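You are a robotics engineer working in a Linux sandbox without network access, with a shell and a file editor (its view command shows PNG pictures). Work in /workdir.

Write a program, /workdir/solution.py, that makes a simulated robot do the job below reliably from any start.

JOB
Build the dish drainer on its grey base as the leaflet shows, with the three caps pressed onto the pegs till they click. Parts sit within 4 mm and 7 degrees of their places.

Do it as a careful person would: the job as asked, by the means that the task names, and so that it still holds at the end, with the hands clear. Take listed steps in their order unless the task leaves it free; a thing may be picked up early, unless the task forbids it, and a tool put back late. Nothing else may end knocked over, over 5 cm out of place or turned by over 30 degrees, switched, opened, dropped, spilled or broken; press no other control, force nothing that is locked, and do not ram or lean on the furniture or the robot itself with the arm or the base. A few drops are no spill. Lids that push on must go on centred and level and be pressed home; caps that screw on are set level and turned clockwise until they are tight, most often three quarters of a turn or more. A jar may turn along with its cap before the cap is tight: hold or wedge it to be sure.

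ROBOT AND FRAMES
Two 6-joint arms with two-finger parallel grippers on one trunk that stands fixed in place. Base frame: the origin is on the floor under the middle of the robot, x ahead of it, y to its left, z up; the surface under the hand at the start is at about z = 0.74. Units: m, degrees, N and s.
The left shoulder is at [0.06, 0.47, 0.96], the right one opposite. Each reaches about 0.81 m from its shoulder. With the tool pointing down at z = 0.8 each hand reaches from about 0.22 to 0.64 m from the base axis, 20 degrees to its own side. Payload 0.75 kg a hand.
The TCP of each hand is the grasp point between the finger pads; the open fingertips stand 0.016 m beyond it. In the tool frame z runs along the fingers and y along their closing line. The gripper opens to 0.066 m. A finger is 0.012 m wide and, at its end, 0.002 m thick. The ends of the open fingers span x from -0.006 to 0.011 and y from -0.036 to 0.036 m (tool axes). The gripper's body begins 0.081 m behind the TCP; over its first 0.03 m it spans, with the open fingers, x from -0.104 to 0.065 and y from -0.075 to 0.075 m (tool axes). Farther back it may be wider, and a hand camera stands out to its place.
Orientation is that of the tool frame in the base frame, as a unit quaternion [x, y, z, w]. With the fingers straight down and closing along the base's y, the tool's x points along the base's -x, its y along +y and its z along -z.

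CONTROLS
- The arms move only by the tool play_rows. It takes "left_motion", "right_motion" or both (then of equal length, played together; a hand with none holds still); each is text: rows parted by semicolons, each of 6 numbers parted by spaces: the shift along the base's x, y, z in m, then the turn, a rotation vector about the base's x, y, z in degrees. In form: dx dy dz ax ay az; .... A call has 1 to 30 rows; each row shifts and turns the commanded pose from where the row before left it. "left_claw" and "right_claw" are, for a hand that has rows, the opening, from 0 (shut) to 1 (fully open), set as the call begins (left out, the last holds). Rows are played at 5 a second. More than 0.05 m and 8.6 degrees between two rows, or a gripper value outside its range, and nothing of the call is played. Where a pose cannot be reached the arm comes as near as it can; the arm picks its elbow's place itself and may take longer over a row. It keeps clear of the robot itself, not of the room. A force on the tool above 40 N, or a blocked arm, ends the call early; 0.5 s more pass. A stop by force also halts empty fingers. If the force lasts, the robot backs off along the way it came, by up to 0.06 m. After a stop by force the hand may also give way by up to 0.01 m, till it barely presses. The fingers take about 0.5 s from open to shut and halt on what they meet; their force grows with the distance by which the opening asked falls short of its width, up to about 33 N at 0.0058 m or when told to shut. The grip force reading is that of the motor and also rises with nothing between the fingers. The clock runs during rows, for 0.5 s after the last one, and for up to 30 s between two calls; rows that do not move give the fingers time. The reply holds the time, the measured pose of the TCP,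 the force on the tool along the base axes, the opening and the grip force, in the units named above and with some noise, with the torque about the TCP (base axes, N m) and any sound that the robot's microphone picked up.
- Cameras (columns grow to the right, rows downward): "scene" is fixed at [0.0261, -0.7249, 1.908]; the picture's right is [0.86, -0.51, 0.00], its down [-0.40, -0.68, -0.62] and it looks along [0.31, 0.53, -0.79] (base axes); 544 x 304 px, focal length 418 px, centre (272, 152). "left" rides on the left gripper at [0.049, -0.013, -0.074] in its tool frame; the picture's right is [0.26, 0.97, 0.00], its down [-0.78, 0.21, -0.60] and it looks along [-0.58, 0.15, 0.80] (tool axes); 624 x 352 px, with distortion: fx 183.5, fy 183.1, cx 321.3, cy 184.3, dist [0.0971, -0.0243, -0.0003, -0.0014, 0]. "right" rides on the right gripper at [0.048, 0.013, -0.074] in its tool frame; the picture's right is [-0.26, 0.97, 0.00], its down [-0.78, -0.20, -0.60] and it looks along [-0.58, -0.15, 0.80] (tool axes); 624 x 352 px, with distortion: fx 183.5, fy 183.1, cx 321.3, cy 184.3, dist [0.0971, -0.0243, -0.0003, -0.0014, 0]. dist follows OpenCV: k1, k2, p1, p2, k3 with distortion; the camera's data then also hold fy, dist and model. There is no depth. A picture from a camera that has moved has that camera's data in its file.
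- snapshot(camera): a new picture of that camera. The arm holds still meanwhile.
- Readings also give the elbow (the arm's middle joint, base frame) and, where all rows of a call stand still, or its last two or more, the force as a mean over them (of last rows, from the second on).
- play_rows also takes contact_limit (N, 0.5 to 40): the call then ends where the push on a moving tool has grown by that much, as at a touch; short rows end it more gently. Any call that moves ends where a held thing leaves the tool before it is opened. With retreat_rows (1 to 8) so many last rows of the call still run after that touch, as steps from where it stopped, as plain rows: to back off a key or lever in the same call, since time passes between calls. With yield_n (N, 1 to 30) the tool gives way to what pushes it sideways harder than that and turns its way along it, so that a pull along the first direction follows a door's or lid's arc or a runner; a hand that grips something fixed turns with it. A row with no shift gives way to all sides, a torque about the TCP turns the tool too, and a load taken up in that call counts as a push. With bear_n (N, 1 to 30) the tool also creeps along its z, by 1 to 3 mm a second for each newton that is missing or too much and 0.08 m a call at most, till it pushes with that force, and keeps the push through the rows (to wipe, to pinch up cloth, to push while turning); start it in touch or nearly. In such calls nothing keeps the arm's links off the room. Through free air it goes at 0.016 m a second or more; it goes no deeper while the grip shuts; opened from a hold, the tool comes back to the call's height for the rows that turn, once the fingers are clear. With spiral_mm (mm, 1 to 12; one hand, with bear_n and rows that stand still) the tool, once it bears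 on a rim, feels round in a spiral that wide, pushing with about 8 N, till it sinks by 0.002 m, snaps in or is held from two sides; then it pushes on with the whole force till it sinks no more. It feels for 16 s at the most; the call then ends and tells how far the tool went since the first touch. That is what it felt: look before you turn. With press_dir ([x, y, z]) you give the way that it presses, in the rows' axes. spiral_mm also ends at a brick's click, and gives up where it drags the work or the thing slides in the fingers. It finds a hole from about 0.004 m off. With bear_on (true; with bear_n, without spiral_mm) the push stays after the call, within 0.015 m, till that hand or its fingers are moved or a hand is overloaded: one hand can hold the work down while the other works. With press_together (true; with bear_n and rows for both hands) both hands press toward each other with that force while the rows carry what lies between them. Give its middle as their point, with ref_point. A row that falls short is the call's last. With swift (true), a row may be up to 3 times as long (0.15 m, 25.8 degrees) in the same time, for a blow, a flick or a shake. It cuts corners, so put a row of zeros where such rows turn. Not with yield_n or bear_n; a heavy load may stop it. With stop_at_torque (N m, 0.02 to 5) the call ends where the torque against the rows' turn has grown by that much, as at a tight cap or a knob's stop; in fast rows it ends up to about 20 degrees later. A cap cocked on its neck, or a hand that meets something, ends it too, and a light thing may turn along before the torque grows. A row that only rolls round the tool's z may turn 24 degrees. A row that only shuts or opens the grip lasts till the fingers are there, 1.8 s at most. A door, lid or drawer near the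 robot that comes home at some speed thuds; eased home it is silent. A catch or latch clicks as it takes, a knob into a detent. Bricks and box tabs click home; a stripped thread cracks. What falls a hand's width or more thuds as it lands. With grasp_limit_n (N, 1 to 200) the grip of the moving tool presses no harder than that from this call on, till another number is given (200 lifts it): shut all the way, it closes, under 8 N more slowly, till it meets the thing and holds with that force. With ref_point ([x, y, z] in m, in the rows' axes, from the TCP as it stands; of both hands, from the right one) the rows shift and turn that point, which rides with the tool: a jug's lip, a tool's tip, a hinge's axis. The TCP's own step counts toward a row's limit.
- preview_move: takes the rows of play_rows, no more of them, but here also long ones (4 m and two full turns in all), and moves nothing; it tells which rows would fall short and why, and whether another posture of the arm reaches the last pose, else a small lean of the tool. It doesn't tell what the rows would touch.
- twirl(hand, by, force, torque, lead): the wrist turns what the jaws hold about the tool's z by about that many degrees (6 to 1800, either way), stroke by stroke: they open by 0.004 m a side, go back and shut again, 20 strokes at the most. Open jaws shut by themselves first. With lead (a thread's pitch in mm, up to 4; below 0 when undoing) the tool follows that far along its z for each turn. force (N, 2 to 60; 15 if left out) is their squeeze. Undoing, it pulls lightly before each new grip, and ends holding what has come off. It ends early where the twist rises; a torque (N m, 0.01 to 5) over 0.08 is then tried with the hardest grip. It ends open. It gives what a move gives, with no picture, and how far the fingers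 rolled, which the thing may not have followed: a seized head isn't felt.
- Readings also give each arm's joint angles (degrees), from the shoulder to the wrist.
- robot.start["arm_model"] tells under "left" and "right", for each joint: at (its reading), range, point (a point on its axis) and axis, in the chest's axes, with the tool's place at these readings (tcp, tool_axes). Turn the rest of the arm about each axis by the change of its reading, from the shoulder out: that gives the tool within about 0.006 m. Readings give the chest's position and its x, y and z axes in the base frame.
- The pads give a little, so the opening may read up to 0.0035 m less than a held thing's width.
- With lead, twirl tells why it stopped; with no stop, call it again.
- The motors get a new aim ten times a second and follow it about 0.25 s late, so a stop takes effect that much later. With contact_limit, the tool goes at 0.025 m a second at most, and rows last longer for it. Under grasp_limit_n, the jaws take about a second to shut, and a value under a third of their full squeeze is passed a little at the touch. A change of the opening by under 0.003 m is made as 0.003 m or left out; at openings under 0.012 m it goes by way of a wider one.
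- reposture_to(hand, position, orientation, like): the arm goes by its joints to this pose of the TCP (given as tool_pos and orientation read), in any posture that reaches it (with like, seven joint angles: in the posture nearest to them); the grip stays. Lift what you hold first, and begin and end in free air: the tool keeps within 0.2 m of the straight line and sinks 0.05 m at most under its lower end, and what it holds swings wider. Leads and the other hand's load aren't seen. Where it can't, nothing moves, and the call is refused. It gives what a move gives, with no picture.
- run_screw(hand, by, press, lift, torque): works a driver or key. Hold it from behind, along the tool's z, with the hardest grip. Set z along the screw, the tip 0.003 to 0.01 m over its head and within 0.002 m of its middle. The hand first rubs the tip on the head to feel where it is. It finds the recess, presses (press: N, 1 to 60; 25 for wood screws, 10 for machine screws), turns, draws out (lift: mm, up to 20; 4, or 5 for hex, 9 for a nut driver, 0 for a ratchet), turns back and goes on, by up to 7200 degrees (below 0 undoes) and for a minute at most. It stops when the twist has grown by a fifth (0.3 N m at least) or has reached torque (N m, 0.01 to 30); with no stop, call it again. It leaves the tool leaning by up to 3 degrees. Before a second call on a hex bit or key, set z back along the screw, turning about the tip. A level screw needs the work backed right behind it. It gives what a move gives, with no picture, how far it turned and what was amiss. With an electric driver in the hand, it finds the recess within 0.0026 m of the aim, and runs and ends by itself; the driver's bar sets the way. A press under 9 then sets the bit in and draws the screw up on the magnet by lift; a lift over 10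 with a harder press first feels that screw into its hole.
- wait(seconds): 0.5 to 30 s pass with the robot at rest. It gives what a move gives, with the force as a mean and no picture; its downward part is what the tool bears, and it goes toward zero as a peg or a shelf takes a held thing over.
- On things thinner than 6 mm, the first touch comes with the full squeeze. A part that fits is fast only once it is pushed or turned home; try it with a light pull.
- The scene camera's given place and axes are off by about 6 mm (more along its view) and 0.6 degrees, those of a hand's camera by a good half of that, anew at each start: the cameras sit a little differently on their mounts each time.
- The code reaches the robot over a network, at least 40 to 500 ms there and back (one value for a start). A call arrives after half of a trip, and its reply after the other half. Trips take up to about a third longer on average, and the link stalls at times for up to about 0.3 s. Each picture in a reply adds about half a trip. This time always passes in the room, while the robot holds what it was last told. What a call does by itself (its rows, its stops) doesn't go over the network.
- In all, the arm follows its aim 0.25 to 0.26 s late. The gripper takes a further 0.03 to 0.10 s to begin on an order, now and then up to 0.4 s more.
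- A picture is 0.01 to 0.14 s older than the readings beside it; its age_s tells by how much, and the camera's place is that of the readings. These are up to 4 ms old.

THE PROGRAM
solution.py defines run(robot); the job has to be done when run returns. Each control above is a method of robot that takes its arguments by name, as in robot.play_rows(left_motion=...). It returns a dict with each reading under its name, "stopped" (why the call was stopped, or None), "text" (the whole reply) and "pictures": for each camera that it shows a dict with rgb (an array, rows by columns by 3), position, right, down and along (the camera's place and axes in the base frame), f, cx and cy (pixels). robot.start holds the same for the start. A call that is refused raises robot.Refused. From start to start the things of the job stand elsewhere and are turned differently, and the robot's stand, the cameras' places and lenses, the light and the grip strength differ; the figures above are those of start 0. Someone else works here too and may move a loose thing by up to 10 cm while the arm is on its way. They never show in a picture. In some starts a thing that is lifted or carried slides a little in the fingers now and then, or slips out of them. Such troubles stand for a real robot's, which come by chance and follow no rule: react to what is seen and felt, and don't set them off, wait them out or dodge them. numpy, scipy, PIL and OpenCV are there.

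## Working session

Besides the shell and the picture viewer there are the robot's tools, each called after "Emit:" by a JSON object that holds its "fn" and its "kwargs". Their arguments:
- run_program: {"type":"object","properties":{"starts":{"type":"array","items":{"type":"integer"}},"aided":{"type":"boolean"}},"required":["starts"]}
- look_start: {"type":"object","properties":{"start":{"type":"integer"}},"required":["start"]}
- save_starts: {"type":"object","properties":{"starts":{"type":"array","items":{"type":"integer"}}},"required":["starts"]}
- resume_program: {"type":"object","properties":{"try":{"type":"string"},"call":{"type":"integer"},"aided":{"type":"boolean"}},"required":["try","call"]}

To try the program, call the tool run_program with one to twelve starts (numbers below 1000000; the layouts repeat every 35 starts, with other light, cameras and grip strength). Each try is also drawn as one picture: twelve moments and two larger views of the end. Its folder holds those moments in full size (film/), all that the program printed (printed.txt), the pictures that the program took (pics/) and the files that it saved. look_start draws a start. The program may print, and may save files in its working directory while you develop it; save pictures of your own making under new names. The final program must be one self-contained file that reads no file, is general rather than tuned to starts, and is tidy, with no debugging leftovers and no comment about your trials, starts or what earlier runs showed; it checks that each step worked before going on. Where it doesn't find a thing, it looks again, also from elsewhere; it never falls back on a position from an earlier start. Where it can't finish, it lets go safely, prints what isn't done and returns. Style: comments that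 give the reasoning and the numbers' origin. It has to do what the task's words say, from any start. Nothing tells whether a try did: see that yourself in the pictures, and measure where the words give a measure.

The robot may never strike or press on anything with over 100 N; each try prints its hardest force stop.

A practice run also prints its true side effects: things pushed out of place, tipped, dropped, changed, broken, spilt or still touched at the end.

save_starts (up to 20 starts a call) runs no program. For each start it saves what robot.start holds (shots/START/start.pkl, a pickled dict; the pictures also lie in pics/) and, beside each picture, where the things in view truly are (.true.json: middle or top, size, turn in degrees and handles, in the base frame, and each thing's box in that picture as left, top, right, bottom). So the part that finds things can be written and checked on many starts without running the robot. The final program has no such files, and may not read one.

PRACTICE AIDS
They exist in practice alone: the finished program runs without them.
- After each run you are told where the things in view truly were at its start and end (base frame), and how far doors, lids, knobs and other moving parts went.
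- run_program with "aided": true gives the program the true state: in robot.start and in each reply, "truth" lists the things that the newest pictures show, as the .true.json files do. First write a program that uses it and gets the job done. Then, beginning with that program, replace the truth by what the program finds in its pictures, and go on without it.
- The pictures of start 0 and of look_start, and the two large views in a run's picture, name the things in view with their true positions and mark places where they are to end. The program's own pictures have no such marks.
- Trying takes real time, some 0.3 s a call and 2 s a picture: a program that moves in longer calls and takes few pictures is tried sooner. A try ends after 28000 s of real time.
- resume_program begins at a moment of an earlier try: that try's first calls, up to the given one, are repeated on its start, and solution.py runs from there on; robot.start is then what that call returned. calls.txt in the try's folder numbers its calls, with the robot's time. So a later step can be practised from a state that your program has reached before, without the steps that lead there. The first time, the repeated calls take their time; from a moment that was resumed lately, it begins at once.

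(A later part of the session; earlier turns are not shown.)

```bash
cd /workdir; cat src/i_plan.py src/k_moves.py
```

```text
# ----------------------------------------------------------------------------
# Planning: which hand takes a part how. Costs are squares of how far a hold
# is from an easy one, each in the measure at which it begins to matter.
# ----------------------------------------------------------------------------
class Kind:
    """How a sort of part is handled. 'turns' is in how many headings it looks alike, 'entry' how deep it goes
    into its seat, and 'care' how much more than a pick its seating needs an arm that is not stretched."""

    def __init__(self, name, width, turns, entry, care, span, grasps):
        self.name, self.shape, self.width, self.entry, self.care = name, SHAPES[name], width * MM, entry * MM, care
        self.feet = np.array([(-span / 2, 0, 0), (span / 2, 0, 0)]) * MM
        self.turns = np.array([flat(0, 0, 2 * np.pi * i / turns) for i in range(turns)])
        self.grasps, self.cost = (np.array(column) for column in zip(*grasps))


def bar_grasps(offsets, yaws=(0,)):
    """Across the bar with the tips 4 mm over its underside. Far off its middle its weight would turn it.
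    Right by the stand the hand has to lean sideways; the pads then roll the bar till it lies square in them."""
    square = [(pose(pointing(0, tilt), (x * MM, 0, 0.0228)), (x / 42) ** 2 + (tilt < 5) * 0.4)
              for x in offsets for tilt in (-15, 0, 12, 22, 31, 39, 47)]
    leaning = [(pose(pointing(0, 0, roll), (x * MM, 0, 0.012)) @ shift(0, 0, -0.0164), 20.0) for x in (-25, 0) for roll in (-20, 20)]
    return [(flat(0, 0, yaw * DEG) @ G, cost) for yaw in yaws for G, cost in square + leaning]


KINDS = {kind.name: kind for kind in (
    Kind("bearer", 20, 2, 9, 1, 190, bar_grasps((-55, -40, -20, 0, 20, 40))),
    Kind("hoop rail", 22, 2, 15, 1, 240, bar_grasps((-65, -45, -25, 0, 25, 45))),
    Kind("peg rail", 22, 1, 15, 1, 240, bar_grasps((-65, -45, -25, 0, 25, 45), (0, 180))),
    # The sleeve is round, so the hand may roll about it. Over 20 degrees of tilt, one foot is out of the picture.
    Kind("hoop", 13, 2, 17, 2, 76, [(pose(pointing(0, tilt, roll), (0, 0, 0.0925)), ((tilt - 12) / 25) ** 2 + 2.5 * (tilt > 20))
                                for tilt in (-12, 0, 10, 16, 24, 32, 40) for roll in range(-36, 37, 9)]),
    # A low grip leaves the foot less lever against the pads; from a steep one the foot is hidden.
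    Kind("peg", 14, 24, 17, 2, 0, [(pose(pointing(0, tilt), (0, 0, z * MM)), ((tilt - 28) / 15) ** 2 + (z - 66) / 50)
                                for tilt in (12, 20, 28, 35, 42, 49) for z in (66, 86)]),
    # A cap is lower than the fingertips are long, so it is taken by their last 13 mm.
    Kind("cap", 18, 24, 12, 1, 0, [(pose(pointing(0, tilt), (0, 0, 0.0085)) @ shift(-0.0034, 0, -0.011), ((tilt - 18) / 25) ** 2)
                                for tilt in (-28, -15, 0, 11, 20, 28, 36, 43)]
         + [(pose(pointing(0, tilt), (0, 0, 0.0115)) @ shift(-0.0005, 0, -0.0135), 8.0) for tilt in (43, 49, 54)]),
    Kind("cup", 54, 24, 15, 1, 0, [(pose(pointing(0, tilt), (0, 0, 0.076)), ((tilt - 12) / 30) ** 2)
                                for tilt in (-28, -15, 0, 12, 22, 31, 39)]))}

# The leaflet's steps in their order, with the seats in the tray's frame: bearers on its floor, rails 15 mm deep
# in their notches, hoops and pegs down in their holes, caps 12 mm over the pegs' tips, the cup on its pin.
STEPS = (("bearer", [flat(x, 0, 90 * DEG, 0.006) for x in (-0.12, 0.12)]),
         ("hoop rail", [shift(0, y, 0.017) for y in (-0.076, 0)]),
         ("peg rail", [shift(0, 0.076, 0.017)]),
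         ("hoop", [flat(0.048 * i, -0.038, 90 * DEG, 0.028) for i in range(-2, 3)]),
         ("peg", [shift(x, 0.076, 0.028) for x in (-0.096, -0.036, 0.024)]),
         ("cap", [shift(x, 0.076, 0.126) for x in (-0.096, -0.036, 0.024)]),
         ("cup", [shift(0.108, 0.076, 0.045)]))


# The room that the hand has to have. Where that leaves no way, it may brush a thing and go nearer its joints' ends.
USUAL, LENIENT = 0.0015, -0.002


def beyond(value, limit, measure):
    return (np.maximum(value - limit, 0) / measure) ** 2


def strain(arm, T, care=1.0, lenient=False):
    """The cost of tool poses; infinite out of reach, near a joint's end or near the straight wrist."""
    _, shoulder, _, roll, bend, spin = np.moveaxis(arm.angles_for(T), -1, 0) / DEG
    wrist = wrist_of(arm.name, arm.nominal(T))
    reach = np.maximum(np.linalg.norm(wrist, axis=-1), np.linalg.norm(wrist + 0.025 * UP, axis=-1))
    lean = np.arccos(np.clip(-T[..., 2, 2], -1, 1)) / DEG
    cost = (care * (beyond(reach, 0.5, 0.045) + beyond(reach, REACH, 0.002)) + beyond(-reach, -0.3, 0.07) + beyond(shoulder, 65, 1)
            + beyond(-bend, -45, 15) + (roll / 50) ** 2 + beyond(np.abs(spin), 90, 40) + (lean / 32) ** 2)
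    for failed in arm.failed:   # holds within some 5 cm and 25 degrees of one that has failed are shunned
        cost = cost + 8 * np.exp(-((((T - failed) * (1, 1, 1, 12)) / 0.6) ** 2).sum((-2, -1)))
    possible = ((reach < REACH + 0.008 + 0.004 * lenient) & (reach > 0.17) & (shoulder < 69 + lenient) & (bend > 18 - 9 * lenient)
                & (bend < 118 + 4 * lenient) & (np.abs(roll) < 80 + 6 * lenient) & (np.abs(spin) < 155 + 10 * lenient))
    return np.where(possible, cost, np.inf)


class Obstacles:
    """Bodies, given as shapes with their poses, together with the table and the robot's own stand."""

    def __init__(self, bodies):
        self.bodies = [(shape, T) for shape, T in bodies]
        self.balls = np.vstack([np.c_[apply(T, shape.bulk[:, :3]), shape.bulk[:, 3]] for shape, T in self.bodies] or np.zeros((1, 4)))

    def clearance(self, poses, gap, load=None):
        """How near the hand comes to anything in these poses. 'load' is the hull of what it carries."""
        hulls = fingers(round(gap / MM)) + PALM + ([] if load is None else [load])
        planes, firsts = np.vstack([h.planes for h in hulls]), np.cumsum([0] + [len(h.planes) for h in hulls[:-1]])
        least, poses = 0.05, np.array(poses)
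        for T in poses:
            balls = self.balls[np.linalg.norm(self.balls[:, :3] - T[:3, 3] + 0.06 * T[:3, 2], axis=1) < 0.22]
            if len(balls):
                outside = np.maximum.reduceat(apply(inv(T), balls[:, :3]) @ planes[:, :3].T + planes[:, 3], firsts, axis=1)
                least = min(least, (outside.min(1) - balls[:, 3]).min())
        # Corners against faces. Heights are known better than places, hence the 4 mm to their credit.
        corners = np.vstack([apply(T, np.vstack([h.corners for h in hulls])) for T in poses])
        least = min(least, corners[:, 2].min() - TABLE_Z + 0.004)
        for shape, T in self.bodies:
            local = apply(inv(T), corners[corners[:, 2] < T[2, 3] + shape.high[2] + 0.04])
            for low, high, _ in shape.boxes if len(local) else ():
                least = min(least, np.maximum(low - local, local - high).max(1).min() + 0.004)
        # The robot keeps the whole box round the gripper off its stand, by these limits (from preview_move),
        # and each arm's foot is about 0.1 m in radius.
        x, y, z = np.vstack([corners] + [apply(T, PALM_BOX) for T in poses]).T
        feet = np.hypot(x - SHOULDER["left"][0], np.abs(y) - SHOULDER["left"][1])[:len(corners)]
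        return min(least, np.maximum(x - 0.152, z - 0.88).min(), np.maximum(x - 0.175, z - 0.835).min(), feet.min() - 0.11)


def backed_off(arm, T, way):
    """The empty hand leaves a hold along its fingers for 25 mm, then upward."""
    return arm.pull_in(shift(0, 0, max(way - 0.025, 0)) @ T @ shift(0, 0, -min(way, 0.025)), 0.012 * (way < 0.03))


def load_hull(shape, in_tool):
    box = np.array(list(itertools.product(*zip(np.maximum(shape.low, (-1, -1, 0)), np.minimum(shape.high, (1, 1, 0.11))))))
    return Hull(apply(in_tool, box) / MM)


class Site:
    """A pose of a part, and the cost of holding it there by arm, turn and grasp. Room is checked on demand."""

    def __init__(self, arms, kind, X, obstacles=None, seated=False, grasps=None, margin=USUAL):
        self.arms, self.kind, self.obstacles, self.margin = list(arms), kind, obstacles, margin
        self.grasps = kind.grasps if grasps is None else grasps
        self.holds = X @ kind.turns[:, None] @ self.grasps
        self.cost = np.array([strain(arm, self.holds, kind.care if seated else 1.0, margin == LENIENT) for arm in self.arms])
        self.checked = np.isinf(self.cost)

    def check(self, a, grasp):
        """Whether the cheapest turn for this arm and grasp has been checked; if not, it is now."""
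        turn = self.cost[a, :, grasp].argmin()
        if self.checked[a, turn, grasp]:
            return True
        arm, T, kind = self.arms[a], self.holds[turn, grasp], self.kind
        room = self.obstacles.clearance([T], kind.width + 0.008)
        if room > self.margin:
            room = min(room, self.obstacles.clearance([backed_off(arm, T, way) for way in (0.012, 0.025, 0.05, 0.09)], kind.width + 0.008))
        if room > self.margin:
            lifted = [arm.pull_in(shift(0, 0, up) @ T, 0.01 * (up < 0.04)) for up in (0.012, 0.03, 0.055, 0.085, 0.12)]
            room = min(room, self.obstacles.clearance(lifted, kind.width))
        if room > self.margin and np.linalg.norm(lifted[-1][:2, 3] - T[:2, 3]) > 0.003:
            room = min(room, self.obstacles.clearance(lifted[1:], kind.width, load_hull(kind.shape, inv(self.grasps[grasp]))) + 0.002)
        self.cost[a, turn, grasp] += beyond(-room, -0.008, 0.003) if room > self.margin else np.inf
        self.checked[a, turn, grasp] = True
        return False

    def best_hold(self):
        """Its cost and its turn."""
        while True:
            a, turn, grasp = np.unravel_index(self.cost.argmin(), self.cost.shape)
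            if self.check(a, grasp):
                return self.cost[a, turn, grasp], self.kind.turns[turn]


def best_legs(start, end, relays=(), tolls=(), limit=np.inf, fewest=1):
    """The cheapest way to carry a part from site to site, in up to three legs by way of the relays. It is sought as if
    there were room everywhere, and anew whenever a hold on it turns out tight. Returns the cost and the legs,
    each as arm, grasp in the part's frame and number of the relay (None for the end)."""
    sites, kind = [*relays, start, end], start.kind
    cost = np.array([site.cost.min(1).ravel() for site in sites])
    grasping = np.tile(kind.cost, len(start.arms))
    for _ in range(2500):
        held, laid = [cost[-2] + grasping], []
        for _ in range(2 * bool(relays)):
            laid.append((held[-1] + cost[:-2]).min(1) + tolls)
            held.append((laid[-1][:, None] + cost[:-2]).min(0) + grasping)
        totals = (np.array(held) + cost[-1]).min(1)
        last = fewest - 1 + totals[fewest - 1:].argmin()
        if totals[last] >= limit:
            break
        legs, to = [], -1
        for leg in range(last, -1, -1):
            hold = (held[leg] + cost[to]).argmin()
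            source = (laid[leg - 1] + cost[:-2, hold]).argmin() if leg else -2
            legs.insert(0, (source, to, *divmod(hold, len(kind.cost))))
            to = source
        holds = sorted((i, a, grasp) for source, to, a, grasp in legs for i in (source, to))
        tight = next((i for i, a, grasp in holds if not sites[i].check(a, grasp)), None)
        if tight is None:
            return totals[last], [(start.arms[a], kind.turns[sites[source].cost[a, :, grasp].argmin()] @ kind.grasps[grasp],
                                   None if to < 0 else to) for source, to, a, grasp in legs]
        cost[tight] = sites[tight].cost.min(1).ravel()
    return np.inf, []


# ----------------------------------------------------------------------------
# Choosing the next move
# ----------------------------------------------------------------------------
RELAY = 5.0     # the cost of putting a part down for the other hand or for another grasp
HOPELESS = 300.0


def filling(shape, T):
    """Points all through the box round a part, 15 mm apart at most."""
    axes = [np.linspace(a, b, 2 + int((b - a) / 0.015)) for a, b in zip(np.maximum(shape.low, (-1, -1, 0)), shape.high)]
    return apply(T, list(itertools.product(*axes)))


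def distance_to(shape, T, points):
    """How far the points lie outside the box round a part."""
    local = apply(inv(T), points)
    return np.linalg.norm(np.maximum(np.maximum(shape.low - local, local - shape.high), 0), axis=-1)


def free_spots(scene, body, keep_clear=()):
    """Places on the table with room for the fingers; for a bearer also the tray's floor between the pockets."""
    kind, (low, high) = KINDS[body.kind], scene.table
    long = kind.shape.high[0] > 0.05
    grid = Plane(low, high, 0.03 if long else 0.02).xy.reshape(-1, 2)
    taken = [(other.shape, other.world()) for other in scene.bodies + scene.scenery if other is not body and other.parent is None]
    spots = []
    for yaw in np.array((0, 30, 60, 90, 120, 150) if long else (0,)) * DEG:
        points = filling(kind.shape, flat(0, 0, yaw, TABLE_Z))
        points = points[points[:, 2] < TABLE_Z + MM] + np.c_[grid, np.zeros(len(grid))][:, None]
        margin = -0.03 if long else 0.012       # a bar's end may stand over the edge
        free = ((points[..., :2] > low + (margin, 0)) & (points[..., :2] < high)).all((1, 2)) & (grid[:, 0] > low[0] + 0.025)
        for shape, T in taken + list(keep_clear):
            free[free] = distance_to(shape, T, points[free]).min(1, initial=1) > 0.02
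        spots += [Spot(kind, flat(x, y, yaw, TABLE_Z)) for x, y in grid[free]]
    if body.kind == "bearer" and not keep_clear:
        spots += [Spot(kind, flat(x, 0, 90 * DEG, 0.006), scene.tray) for x in np.linspace(-0.07, 0.07, 8)]
    return spots


def stops(scene, body):
    """Where a part can be left for a while. A cap would stay on a peg for good, and a hoop stands only in holes."""
    holes = [] if body.kind in ("cap", "cup") else [spot for spot in scene.spots(body.kind) if spot.body is None]
    return holes + ([] if body.kind == "hoop" else free_spots(scene, body))


def toll(spot):
    """A hole is hard to hit, and a peg that stands on the table falls over easily."""
    return RELAY * (2 if spot.entry else 3 if spot.kind.name == "peg" else 1)


def site_of(scene, body, spot=None, obstacles=None, margin=USUAL):
    """Where the body is, or would be in the spot."""
    return Site(scene.hands.values(), KINDS[body.kind], body.world() if spot is None else spot.goal(), obstacles,
                spot is not None and spot.entry, margin=margin)


def rough_cost(start, end):
    return (start.cost.min(1) + end.cost.min(1) + start.kind.cost).min()


def best_route(scene, bodies, seat, margin):
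    """The cheapest way of one of these parts into the seat, straight or by way of other spots.
    Returns the cost, the part and the legs, each as arm, grasp and spot."""
    best, seats = (HOPELESS, None, []), scene.seats[seat.kind.name]
    ends = {body: [site_of(scene, body, spot, obstacles, margin) for spot in (None, seat)]
            for body in bodies for obstacles in [scene.obstacles(body)]}
    for relayed in (False, True):
        for body in sorted(bodies, key=lambda body: rough_cost(*ends[body])):
            # A part taken from another seat leaves that to be filled again.
            start, end = ends[body]
            extra, spots = 3 * RELAY * (scene.spot_of(body) in seats), []
            if relayed:
                if extra or best[0] < RELAY + start.best_hold()[0] + end.best_hold()[0]:
                    continue
                spots = [spot for spot in stops(scene, body) if spot is not seat]
            relays = [site_of(scene, body, spot, start.obstacles, margin) for spot in spots]
            cost, legs = best_legs(start, end, relays, [toll(spot) for spot in spots], best[0] - extra - 0.5 * relayed)
            if legs:
                best = (cost + extra, body, [(arm, G, seat if i is None else spots[i]) for arm, G, i in legs])
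    return best


def next_route(scene, name):
    """The hardest seat comes first, while the hand has most room and the others can serve as relays."""
    seats, parts = scene.seats[name], scene.parts[name]
    loose = [body for body in parts if scene.spot_of(body) not in seats]
    starts = [site_of(scene, body) for body in loose]

    def hardness(seat):
        end = site_of(scene, loose[0], seat)
        return min(min(rough_cost(start, end) for start in starts), 50) + end.cost.min()

    order = sorted(seats, key=hardness, reverse=True)
    for margin, (i, seat) in itertools.product((USUAL, LENIENT), enumerate(order)):
        if seat.body is None:
            easier = [other.body for other in order[i + 1:] if other.body is not None and name != "cap"]
            cost, body, legs = best_route(scene, loose + easier, seat, margin)
            if legs:
                return cost + 8 * RELAY * (margin == LENIENT), body, legs
    return HOPELESS, None, []


def build_cost(scene, starts, T):
    """Roughly what the whole job costs with the tray at T, if nothing is in the hands' way."""
    total = 0.0
    for name, seats in STEPS:
        kind = KINDS[name]
        ends = [Site(scene.hands.values(), kind, T @ seat, seated=True) for seat in seats]
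        direct = np.array([[rough_cost(start, end) for end in ends] for start in starts[name]])
        alone = [np.array([(site.cost.min(1) + kind.cost).min() for site in sites]) for sites in (starts[name], ends)]
        relayed = alone[0][:, None] + alone[1] + RELAY * (3.5 if name in HOLDER_SLOTS else 1.8)
        cost = np.minimum(np.minimum(direct, relayed), HOPELESS)
        total += cost[linear_sum_assignment(cost)].sum()
    return total


def swept(scene, way):
    """The tray's poses along a straight way."""
    return [(scene.tray.shape, shift(*way * s) @ scene.tray.T) for s in np.linspace(0, 1, 2 + int(np.linalg.norm(way) / 0.02))[1:]]


def in_the_way(scene, way):
    """The things that the tray would come within 12 mm of, unless it is that near them already and stays so."""
    things = []
    for body in scene.bodies:
        if body.parent is None and body is not scene.tray and np.linalg.norm(body.place() - scene.tray.place()) < 0.5:
            points = filling(body.shape, body.T)
            now = distance_to(scene.tray.shape, scene.tray.T, points).min()
            if min(distance_to(shape, T, points).min() for shape, T in swept(scene, way)) < min(now - 0.001, 0.012):
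                things.append(body)
    return things


def obstacles_later(scene, body, way):
    """The things on the table, and the drainer as it will stand when this body's turn comes."""
    T, before = shift(*way) @ scene.tray.T, list(scene.seats)[:list(scene.seats).index(body.kind)]
    return Obstacles([(scene.tray.shape, T)] + [(SHAPES[name], T @ seat.T) for name in before for seat in scene.seats[name]]
                     + [(one.shape, one.world()) for one in scene.bodies + scene.scenery
                        if one not in (body, scene.tray) and one.kind not in before])


def to_put_aside(scene, way):
    """What is in the tray's way, and what the drainer would hem in."""
    things = in_the_way(scene, way)
    for body in scene.parts["cap"] + scene.parts["cup"]:
        if body not in things and body.parent is None and np.linalg.norm(body.place() - scene.tray.place() - way) < 0.3:
            now, later = (site_of(scene, body, None, obstacles).best_hold()[0]
                          for obstacles in (scene.obstacles(body), obstacles_later(scene, body, way)))
            if later > now + RELAY:
                things.append(body)
    return things


def best_aside(scene, body, way):
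    """The cost and the leg that takes the body out of the tray's way, to where it can be taken up again."""
    kind, later = KINDS[body.kind], obstacles_later(scene, body, way)
    start = site_of(scene, body, None, scene.obstacles(body))
    ends = [Site(start.arms, kind, shift(*way) @ scene.tray.T @ seat.T, later, True) for seat in scene.seats[body.kind]]
    spots, both = free_spots(scene, body, swept(scene, way)), Obstacles(start.obstacles.bodies + later.bodies)
    relays = [site_of(scene, body, spot, both) for spot in spots]
    cost, legs = best_legs(start, min(ends, key=lambda end: end.cost.min()), relays, [RELAY] * len(spots), HOPELESS, 2) if spots else (0, [])
    return (cost, (*legs[0][:2], spots[legs[0][2]])) if legs else (HOPELESS, None)


def best_tow(scene, way):
    """The tray follows straight if its rim is pulled where the way from its middle crosses it, but for
    the corners and the pockets. Returns cost, arm and grasp."""
    tray, half = scene.tray, scene.tray.shape.high[:2] - 0.0015
    ahead = way[:2] @ tray.T[:2, :2]
    point = ahead / np.abs(ahead / half).max()
    on_end = abs(point[0]) / half[0] > abs(point[1]) / half[1]
    point[int(on_end)] = np.clip(point[int(on_end)], -0.08, 0.08)
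    grasps = np.array([pose(pointing(90 * on_end + yaw, tilt), (*point, 0.027)) for yaw in (0, 180) for tilt in (0, 10, 20, 30, 38)])
    obstacles, best = scene.obstacles(tray), (HOPELESS, None, None)
    for arm in scene.hands.values():
        for G, cost in zip(grasps, sum(strain(arm, T @ grasps) for T in (tray.T, shift(*way) @ tray.T)) / 2):
            poses = [shift(*way * s) @ tray.T @ G for s in (0, 0.33, 0.67, 1)]
            if cost < best[0] and obstacles.clearance(poses + [backed_off(arm, poses[i], 0.05) for i in (0, 3)], 0.02) > 0.004:
                best = (cost, arm, G)
    return best


def rehearse(scene, way, turn, limit):
    """Goes through the whole job in thought and returns its cost."""
    with scene.imagined():
        total = 0.0
        if turn:
            scene.turn_round(scene.tray)
        for body in to_put_aside(scene, way):
            cost, leg = best_aside(scene, body, way)
            if leg is None:
                return np.inf
            total += cost / 2
            scene.imagine(body, leg[2])
        if way.any():
            total += best_tow(scene, way)[0]
            scene.tray.T = shift(*way) @ scene.tray.T
        while total < limit and (to_do := scene.unfilled()):
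            cost, body, legs = next_route(scene, to_do[0])
            log("  think", to_do[0], "%.0f" % cost, *[leg[0].name[0] for leg in legs])  #dev
            if not legs:
                return total + HOPELESS * len(to_do)
            total += cost
            scene.imagine(body, legs[-1][2])
        return total


def plan_tray(scene):
    """Both arms are short for this table. Returns how far the tray is best pulled, and whether the drainer
    is best built in it turned round: the tray's ends are alike, but the leaflet has the peg rail at the back."""
    tray = scene.tray
    starts = {name: [site_of(scene, body) for body in scene.parts[name]] for name in KINDS}
    front = filling(tray.shape, tray.T)[:, 0].min()
    room, options = front - scene.edge, []
    pulls = np.unique(np.r_[np.linspace(0, max(room, 0), 5), np.maximum(room + np.array([0.02, 0.038, 0.055]), 0)])
    for dx, dy in itertools.product(pulls, np.linspace(-0.1, 0.1, 9)):
        way = np.array([-dx, dy, 0])
        things = in_the_way(scene, way)
        for turn in (0, np.pi)[:1 if scene.riders(tray) else 2]:
            T = shift(*way) @ tray.T @ flat(0, 0, turn)
            # The tray may stand over the table's edge as far as nothing that is pushed home tips it. The stand begins at 0.17.
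            steady = all((T @ seat)[0, 3] > scene.edge + (0.015 if name == "cap" else -0.015) for name, seats in STEPS for seat in seats)
            if scene.holder not in things and (not way.any() or steady and T[0, 3] > scene.edge + 0.07 and front - dx > 0.18):
                effort = 4 * way.any() + 30 * np.linalg.norm(way) + 700 * max(dx - room, 0) + 80 * (T[0, 1] < -0.5)
                options.append((effort + 2 * RELAY * len(things) + build_cost(scene, starts, T), effort, way, turn))
    best = (np.inf, np.zeros(3), 0)
    for tried, (least, effort, way, turn) in enumerate(sorted(options, key=lambda option: option[0])):
        if least > best[0] - RELAY or tried > (5 if best[0] < HOPELESS else 15):
            break
        cost = effort + rehearse(scene, way, turn, best[0] - effort)
        log(" rehearsed %.0f %.0f" % (least, cost), way.round(3), turn)  #dev
        best = min(best, (cost, way, turn), key=lambda option: option[0])
    log("tray plan %.0f" % best[0], best[1].round(3), best[2], "room %.3f" % room)  #dev
    return best[1:]


def best_stop(scene, arm, body):
    """Where a part that is still held after some trouble goes best: into a seat, else somewhere to be taken anew."""
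    seats = [seat for seat in scene.seats[body.kind] if seat.body is None and seat in scene.spots(body.kind)]
    obstacles, best, options = scene.obstacles(body), (np.inf, None), []
    for spot, margin in itertools.product(seats + [spot for spot in stops(scene, body) if spot not in seats], (USUAL, LENIENT)):
        site = Site([arm], spot.kind, spot.goal(), obstacles, spot.entry, inv(body.T)[None], margin)
        site.cost += ((spot not in seats) * toll(spot) + 8 * RELAY * (margin == LENIENT)
                      + 5 * np.linalg.norm(spot.goal()[:3, 3] - body.place()))
        options.append((site, spot))
    for site, spot in sorted(options, key=lambda option: option[0].cost.min()):
        if site.cost.min() < best[0]:
            best = min(best, (site.best_hold()[0], spot), key=lambda option: option[0])
    return best[1]
```

```bash
cd /workdir; cat src/c_picture.py src/h_find.py
```

```text
# ----------------------------------------------------------------------------
# Pictures
# ----------------------------------------------------------------------------
def soft(x, zero, one):
    """Rises from 0 at 'zero' to 1 at 'one'."""
    return np.clip((x - zero) / (one - zero), 0, 1)


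class Picture:
    """A picture with its lens, and for each material a map of how much a pixel looks like it."""
    _rays = {}

    def __init__(self, data):
        self.rgb = np.asarray(data["rgb"], np.float32)
        self.height, self.width = self.rgb.shape[:2]
        self.focal = np.array([data["f"], data.get("fy", data["f"])])
        self.centre = np.array([data["cx"], data["cy"]])
        self.dist = np.array(data.get("dist", np.zeros(5)), float)
        axes = np.c_[data["right"], data["down"], data["along"]]
        self.given = pose(Rotation.from_matrix(axes).as_matrix(), data["position"])
        self.free = np.ones((self.height, self.width), bool)

    def project(self, X):
        """Pixels of points in the camera's frame, and which of them lie in the picture."""
        z = np.maximum(X[:, 2], 1e-4)
        x, y = X[:, 0] / z, X[:, 1] / z
        r2 = np.minimum(x * x + y * y, 4.0)     # the lens polynomial folds back beyond the corners
        k1, k2, p1, p2, k3 = self.dist
        k = 1 + r2 * (k1 + r2 * (k2 + r2 * k3))
        uv = np.c_[x * k + 2 * p1 * x * y + p2 * (r2 + 2 * x * x), y * k + p1 * (r2 + 2 * y * y) + 2 * p2 * x * y]
        uv = uv * self.focal + self.centre
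        inside = (X[:, 2] > 0.01) & (r2 < 3.3) & (uv > 2).all(1) & (uv < (self.width - 3, self.height - 3)).all(1)
        return uv, inside

    def look_up(self, X):
        """The same for a grid of points, ready for cv2.remap, and without what the fingers hide."""
        uv, inside = self.project(X.reshape(-1, 3))
        uv = uv.reshape(*X.shape[:2], 2).astype(np.float32)
        return uv, inside.reshape(X.shape[:2]) & (cv2.remap(self.free.view(np.uint8), uv, None, cv2.INTER_NEAREST) > 0)

    def rays(self, uv):
        """Directions in the camera's frame, with z = 1."""
        xy = target = (np.asarray(uv, float) - self.centre) / self.focal
        for _ in range(6):
            xy = xy + 0.9 * (target - (self.project(np.c_[xy, np.ones(len(xy))])[0] - self.centre) / self.focal)
        return np.c_[xy, np.ones(len(xy))]

    def coarse_rays(self):
        """The rays of every second pixel."""
        key = (self.width, self.height, *self.focal, *self.centre)
        if key not in self._rays:
            v, u = np.mgrid[0:self.height:2, 0:self.width:2]
            self._rays[key] = self.rays(np.c_[u.ravel(), v.ravel()] + 0.5).astype(np.float32)
        return self._rays[key]

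    def full_size(self, coarse):
        coarse = coarse.reshape((self.height + 1) // 2, (self.width + 1) // 2)
        return cv2.resize(coarse.astype(np.uint8), (self.width, self.height), interpolation=cv2.INTER_NEAREST)

    def hide(self, hulls, camera, margin):
        """Marks what the hulls cover; 'camera' is the camera's pose in their frame."""
        rays = self.coarse_rays()
        hidden = np.zeros(len(rays), bool)
        for planes in (hull.planes for hull in hulls):
            height = (planes[:, :3] @ camera[:3, 3] + planes[:, 3]).astype(np.float32)
            rate = (planes[:, :3] @ camera[:3, :3]).astype(np.float32) @ rays.T
            t = -height[:, None] / np.where(np.abs(rate) < 1e-9, 1e-9, rate)
            hidden |= np.where(rate < 0, t, 0).max(0) < np.where(rate < 0, np.inf, t).min(0)
        disc = cv2.getStructuringElement(cv2.MORPH_ELLIPSE, (2 * margin + 1,) * 2)
        self.free &= cv2.dilate(self.full_size(hidden), disc) == 0

    def classify(self, on_table, usual):
        """Colours are taken as logarithms against the bare table's, which removes light, shade and cast.
        Where too little of the table shows, the camera's usual white has to do."""
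        self.smooth = cv2.GaussianBlur(self.rgb, (0, 0), 0.6)
        log = np.log(self.smooth + 6)
        warm, green, light = log[..., 0] - log[..., 2], log[..., 1] - (log[..., 0] + log[..., 2]) / 2, log.mean(2)
        grey = self.free & (np.abs(warm - 0.1) < 0.25) & (np.abs(green - 0.02) < 0.06) & (self.smooth.max(2) < 250)
        bare = grey & on_table
        if bare.sum() < 2000 and usual:
            self.white = np.median(usual, 0)
        else:
            bare = next(mask for mask in (bare, grey, self.free) if mask.sum() >= 300)
            bare = bare & (light >= np.percentile(light[bare], 30))
            self.white = np.array([np.median(c[bare]) for c in (warm, green, light)])
            usual.append(self.white)
        warm, green, light = warm - self.white[0], green - self.white[1], light - self.white[2]
        brown = soft(warm, 0.15, 0.38)
        yellow = soft(green - 0.06 * warm, -0.01, 0.03)
        teal = soft(green - 0.5 * warm, 0.22, 0.42) * soft(-warm, 0.12, 0.3)
        gloss = soft(green - 0.5 * warm, 0.04, 0.14) * soft(green, 0.01, 0.05)     # the cup pales toward its outline
        shade = max(np.median(usual, 0)[2] - self.white[2] - 0.1, 0)      # all the table that shows may lie in the hand's shadow
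        self.like = {PINE: brown * yellow, TEAL: teal, GLOSS: gloss, WALNUT: brown * (1 - yellow),
                     GREY: soft(shade - light - 2.0 * np.minimum(warm, 0.2), 0.25, 0.6) * (1 - brown) * (1 - teal)}
        self.bare = soft(-np.abs(warm), -0.22, -0.12) * soft(-np.abs(green), -0.09, -0.05) * soft(light, -1.0, -0.7)
        self.light = light


# ----------------------------------------------------------------------------
# Finding things: the pictures are laid onto a level plane, where a part's
# outline from above is tried at every place and heading.
# ----------------------------------------------------------------------------
CELL = 0.003


class Plane:
    """A grid of cells between two corners."""

    def __init__(self, low, high, cell=CELL):
        self.low, self.cell = np.array(low[:2], float), cell
        self.size = tuple(np.ceil((np.array(high[:2]) - self.low) / cell).astype(int))
        self.xy = self.low + cell * np.stack(np.indices(self.size), -1)

    def lay(self, world, pictures, z, image, hidden=None):
        """The mean of image(picture) at the height z, and whether each cell was seen. Near and steep views count most."""
        points = np.dstack([self.xy, np.full(self.size, z)]).astype(np.float32)
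        total, weights = np.zeros((2, *self.size), np.float32)
        for picture in pictures:
            world.pose_hands(picture)
            C = picture.hand.camera.world()
            X = apply(inv(C), points)
            uv, seen = picture.look_up(X)
            if hidden is not None:
                seen &= cv2.remap(hidden[picture], uv / 2, None, cv2.INTER_NEAREST) > X[..., 2] - 0.01
            weight = seen * (0.3 * (C[2, 3] - z) / (X * X).sum(2)) ** 2
            total += weight * cv2.remap(image(picture), uv, None, cv2.INTER_LINEAR)
            weights += weight
        world.pose_hands()
        return total / (weights + 1e-9), np.minimum(weights / 0.02, 1)

    def at(self, values, points):
        """The values of the cells under these points; 0 outside."""
        cell = np.rint((np.asarray(points)[..., :2] - self.low) / self.cell).astype(int)
        inside = ((cell >= 0) & (cell < self.size)).all(-1)
        return values[tuple(np.moveaxis(np.clip(cell, 0, np.subtract(self.size, 1)), -1, 0))] * inside


def align(world, pictures, plane):
    """A first fit of the arms' errors that needs no model: laid onto the table, all pictures have to show the same
    patches of pine, of grey and of things at all. They start up to 5 cm apart, so the patches are blurred at first."""
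    saved, x, eye = world.save(), np.zeros(len(world.P)), np.eye(len(world.P))
    columns = np.flatnonzero(np.diag(world.P))
    for blur in np.geomspace(0.03, 0.007, 8):
        H, g = np.zeros_like(eye), np.zeros(len(eye))
        for height, image in ((0.014, lambda p: p.like[PINE]), (0.012, lambda p: p.like[GREY]), (0.008, lambda p: 1 - p.bare)):
            z = TABLE_Z + height
            value, seen = np.moveaxis([plane.lay(world, [picture], z, image) for picture in pictures], 1, 0)
            value, seen = (ndimage.gaussian_filter(a, blur / plane.cell, axes=(1, 2)) for a in (value * seen, seen))
            value, weight = value / (seen + 1e-6), seen ** 4 + 1e-9
            mean = np.average(value, 0, weight)
            slope = np.stack([np.average(d, 0, weight) for d in np.gradient(value, plane.cell, axis=(1, 2))], -1)
            used = (np.linalg.norm(slope, axis=-1) > 0.06 / blur) & (np.sort(weight, 0)[-2] > 0.01)
            X, slope, e = np.c_[plane.xy[used], np.full(used.sum(), z)], slope[used], (value - mean)[:, used]
            J = np.zeros((len(pictures), len(X), len(eye)))
            for rows, picture in zip(J, pictures):
                world.pose_hands(picture)
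                ray, T = X - picture.hand.camera.place(), picture.hand.tool.T
                way = np.c_[slope, -(slope * ray[:, :2]).sum(1) / ray[:, 2]] @ T[:3, :3]
                for node, M in picture.hand.sensitivity(picture.angles[picture.hand.name]).items():
                    rows[:, world.block(node)] = np.c_[way, np.cross(apply(inv(T), X), way)] @ M
            # Cells within some four blurs of each other count as one, which is sure to a quarter of a full step.
            weight = weight[:, used] / (1 + (e / 0.15) ** 2) * (plane.cell / (4 * blur) / 0.25) ** 2
            J = J[..., columns]
            J = (J - (J * weight[..., None]).sum(0) / weight.sum(0)[:, None]).reshape(-1, len(columns))
            H[np.ix_(columns, columns)] += J.T @ (J * weight.reshape(-1, 1))
            g[columns] += J.T @ (weight * e).ravel()
        x = np.linalg.solve(eye + world.P @ H, world.P @ (g + H @ x))
        world.shift_from(saved, x)
    world.P = np.linalg.solve(eye + world.P @ H / 4, world.P)
    world.pose_hands()


def outline_from_above(shape, rest):
    """A part lying in the pose 'rest': its own colour's cells round their middle, and that middle."""
    half = int(np.linalg.norm(shape.high - shape.low) / CELL) + 8
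    xy = CELL * (np.stack(np.indices((2 * half + 1,) * 2), -1).reshape(-1, 2) - half)
    hits = []
    for z in (50.0, -50.0):     # from so far off the rays are as good as parallel
        depth, material = shape.cast(apply(inv(rest), z * UP), np.c_[xy, np.full(len(xy), -z)] @ rest[:3, :3])
        hits.append(z * (1 - depth[material == shape.material]))
        cells = (material == shape.material).reshape(2 * half + 1, -1)
    middle = np.rint(np.argwhere(cells).mean(0)).astype(int)
    size = int(np.linalg.norm(np.argwhere(cells) - middle, axis=1).max()) + 7
    cells = np.pad(cells, size)[middle[0]:middle[0] + 2 * size + 1, middle[1]:middle[1] + 2 * size + 1]
    return cells, np.r_[(middle - half) * CELL, (hits[0].mean() + hits[1].mean()) / 2]


def find(world, pictures, kind, plane, rest=shift(0, 0, TABLE_Z), allowed=1.0, count=4):
    """The best poses of a part that lies like 'rest', with their scores: 1.5 where its colour fills the
    outline and no more, 0.5 in a wide patch of that colour. What known bodies explain counts for nothing."""
    shape = SHAPES[kind]
    cells, middle = outline_from_above(shape, rest)
    outside = ndimage.distance_transform_edt(~cells)
    ring = (outside > 1.5) & (outside < 5.5)
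    template = (cells / cells.sum() - 0.5 * ring / ring.sum()).astype(np.float32)
    hidden = {}
    for picture in pictures:
        depth, material, _ = (a.reshape(-1, (picture.width + 1) // 2) for a in world.render(picture))
        explained = np.isin(material, (shape.material, GLOSS, PAPER))
        if shape.material in (GREY, WALNUT):    # the tray and the holder show only between what stands in them
            explained |= (picture.like[PINE] + picture.like[TEAL])[::2, ::2] > 0.5
        hidden[picture] = np.where(ndimage.binary_dilation(explained), 0, np.minimum(depth, 9)).astype(np.float32)
    like, seen = plane.lay(world, pictures, middle[2], lambda p: p.like[shape.material], hidden)
    evidence = ((2 * soft(like, 0.1, 0.6) - 1) * seen).astype(np.float32)
    radius = len(cells) // 2
    turns = 1 if ring.sum() and np.ptp(np.linalg.norm(np.argwhere(ring) - radius, axis=1)) < 5.5 else int(1.2 * radius)
    best, best_yaw = np.full(plane.size, -9.0), np.zeros(plane.size)
    for yaw in np.arange(turns) * np.pi / turns:
        turned = cv2.warpAffine(template, cv2.getRotationMatrix2D((radius, radius), yaw / DEG, 1), template.shape)
        score = cv2.filter2D(evidence, -1, turned, borderType=cv2.BORDER_CONSTANT)
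        best_yaw[score > best], best = yaw, np.maximum(best, score)
    best = np.where(allowed, best, -9)
    peaks = np.argwhere(best == ndimage.maximum_filter(best, 7))
    peaks = peaks[np.argsort(-best[tuple(peaks.T)])[:count]]
    return [(best[i, j], flat(*plane.xy[i, j], best_yaw[i, j]) @ shift(*-middle[:2]) @ rest) for i, j in peaks]


def find_leaflet(world, pictures, tray):
    """It stands behind the tray and leans back by 30 degrees. On its plane its print falls on the same places in all pictures."""
    points = np.stack(np.meshgrid(0, np.arange(-0.38, 0.38, 0.008), np.arange(0.02, 0.22, 0.008), indexing="ij"), -1)[0]
    views = []
    for picture in pictures:
        world.pose_hands(picture)
        views.append((picture, inv(picture.hand.camera.world()), cv2.GaussianBlur(picture.light, (0, 0), 1)))
    world.pose_hands()

    def agreement(x, yaw):
        """How well the pictures agree in the best stretch of the print's width, and the pose for that."""
        T, details, counts = flat(x, tray[1], yaw, TABLE_Z) @ pose(rot([0, 30 * DEG, 0])), [], -1
        for picture, C, light in views:
            uv, seen = picture.look_up(apply(C @ T, points))
            value = cv2.remap(light, uv, None, cv2.INTER_LINEAR)
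            details.append(np.clip(value - cv2.GaussianBlur(value, (0, 0), 4), -0.3, 0.3) * seen)
            counts = counts + seen
        shared = (np.sum(details, 0) ** 2 - np.square(details).sum(0)) / np.maximum(counts * (counts + 1), 2)
        stretches = np.convolve(shared.sum(1), np.ones(50), "same")
        return stretches.max(), x, yaw, T @ shift(0.05, points[stretches.argmax(), 0, 1], 0)

    best = (0, tray[0] + 0.225, 0.0)
    for step, count in ((1, 7), (0.3, 2)):
        best = max((agreement(best[1] + 0.015 * step * i, best[2] + 5 * DEG * step * j)
                    for i in range(-count, count + 1) for j in range(-3, 4)), key=lambda option: option[0])
    return best[3]


def best_views(world, pictures, body, count):
    """The pictures that show most of the body."""
    shown = []
    for picture in pictures:
        world.pose_hands(picture)
        C = picture.hand.camera.world()
        X = apply(inv(C) @ body.world(), body.shape.P)
        uv, inside = picture.project(X)
        inside[inside] = picture.free[tuple(uv[inside, ::-1].astype(int).T)]
        shown.append(inside.mean() * (C[2, 3] - TABLE_Z) / (X * X).sum(1).mean())
    world.pose_hands()
    return [pictures[i] for i in np.argsort(shown)[::-1][:count] if shown[i] > 0.3 * max(shown)]


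def colour_share(world, pictures, body):
    """Which share of what should show of the body has its colour; each picture that shows it has one vote."""
    seen = [world.support(picture)[body] for picture in pictures]
    shares = [share for pixels, share in seen if pixels >= 12]
    return np.mean(shares) if shares else 0.0


def hole_contrast(world, pictures, shape, T):
    """How much darker than the wood beside them the pictures are where a rail at T would have its holes."""
    contrasts = []
    for picture in pictures:
        world.pose_hands(picture)
        for hole in shape.holes:
            points = hole + np.array([(0, 0, 0), (-0.012, 0, 0), (0.012, 0, 0)])
            uv, inside = picture.project(apply(inv(picture.hand.camera.world()) @ T, points))
            if inside.all() and picture.free[tuple(uv[:, ::-1].astype(int).T)].all():
                light = ndimage.map_coordinates(picture.light, uv[:, ::-1].T, order=1)
                contrasts.append(np.clip(light[1:].min() - light[0], -0.1, 0.3))
    world.pose_hands()
    return np.sum(contrasts) / (len(contrasts) + 1)


class Clues:
    """Where pictures show a part's colour that no known body explains (1), cannot tell (0) or show another (-1).
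    From these a part is found that lies anyhow, as after a fall."""

    def __init__(self, world, pictures, shape):
        self.shape, self.views = shape, []
        alike = (TEAL, GLOSS, PAPER) if shape.material in (TEAL, GLOSS) else (shape.material, PAPER)
        for picture in pictures:
            depth, material, _ = (a.reshape(-1, (picture.width + 1) // 2) for a in world.render(picture))
            value = 2 * soft(picture.like[shape.material], 0.1, 0.6) - 1
            explained = picture.full_size(ndimage.binary_dilation(np.isin(material, alike))) > 0
            value = (np.where(explained, np.minimum(value, 0), value) * picture.free).astype(np.float32)
            self.views.append((picture, inv(picture.hand.camera.world()), value, np.minimum(depth, 9).astype(np.float32)))
        world.pose_hands()

    def at(self, points, blur=0.0):
        """The mean clue for rows of points. 'blur' (px) lets a colour count from that far off."""
        total = np.zeros(points.shape[:2], np.float32)
        for picture, C, value, depth in self.views:
            X = apply(C, points)
            uv, seen = picture.look_up(X)
            if blur:
                value = cv2.GaussianBlur(cv2.dilate(value, np.ones((int(blur) | 1,) * 2, np.uint8)), (0, 0), blur / 2)
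            seen &= cv2.remap(depth, uv / 2, None, cv2.INTER_NEAREST) > X[..., 2] - 0.003
            total += cv2.remap(value, uv, None, cv2.INTER_LINEAR) * seen
        return np.where(points[..., 2] < TABLE_Z - 0.002, -1, total / len(self.views))

    def peaks(self, low, high, count=3):
        """The likeliest places between two corners of the table, up to the drainer's height."""
        plane, heights = Plane(low, high, 0.005), TABLE_Z + np.arange(0.006, 0.13, 0.005)
        clues = np.stack([self.at(np.dstack([plane.xy, np.full(plane.size, z)])) for z in heights], -1)
        clues = ndimage.gaussian_filter(np.maximum(clues, 0), 0.7, mode="nearest")
        peaks = np.argwhere((clues == ndimage.maximum_filter(clues, 9)) & (clues > 0.08))
        peaks = peaks[np.argsort(-clues[tuple(peaks.T)])[:count]]
        return [np.r_[plane.xy[i, j], heights[k]] for i, j, k in peaks]

    def best_pose(self, place):
        """Breeds poses that touch the place till the part's skin lies on its colour in all pictures.
        Returns the best with its mean clue."""
        random, skin = np.random.default_rng(0), self.shape.skin()
        middle = skin.mean(0)
        skin = skin - middle
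        size = np.linalg.norm(skin, axis=1).max()
        turns = Rotation.random(3000, random)
        places = place - turns.apply(skin[random.integers(len(skin), size=len(turns))])
        for step, blur in zip(np.geomspace(0.1 * size + 0.003, 0.0005, 10), (9, 7, 5, 5, 3, 3, 0, 0, 0, 0)):
            score = self.at(places[:, None] + skin @ turns.as_matrix().swapaxes(1, 2), blur).mean(1)
            order = np.argsort(-score)
            best = score[order[0]], pose(turns[order[0]].as_matrix(), places[order[0]]) @ shift(*-middle)
            parents = order[np.arange(600) % 30]
            noise = step * random.normal(size=(2, 600, 3)) * (np.arange(600) >= 30)[:, None]
            levers = np.sqrt((skin ** 2).sum(1).mean() - (skin ** 2).mean(0))
            turns, places = turns[parents] * Rotation.from_rotvec(0.7 * noise[0] / levers), places[parents] + noise[1]
        return best
```

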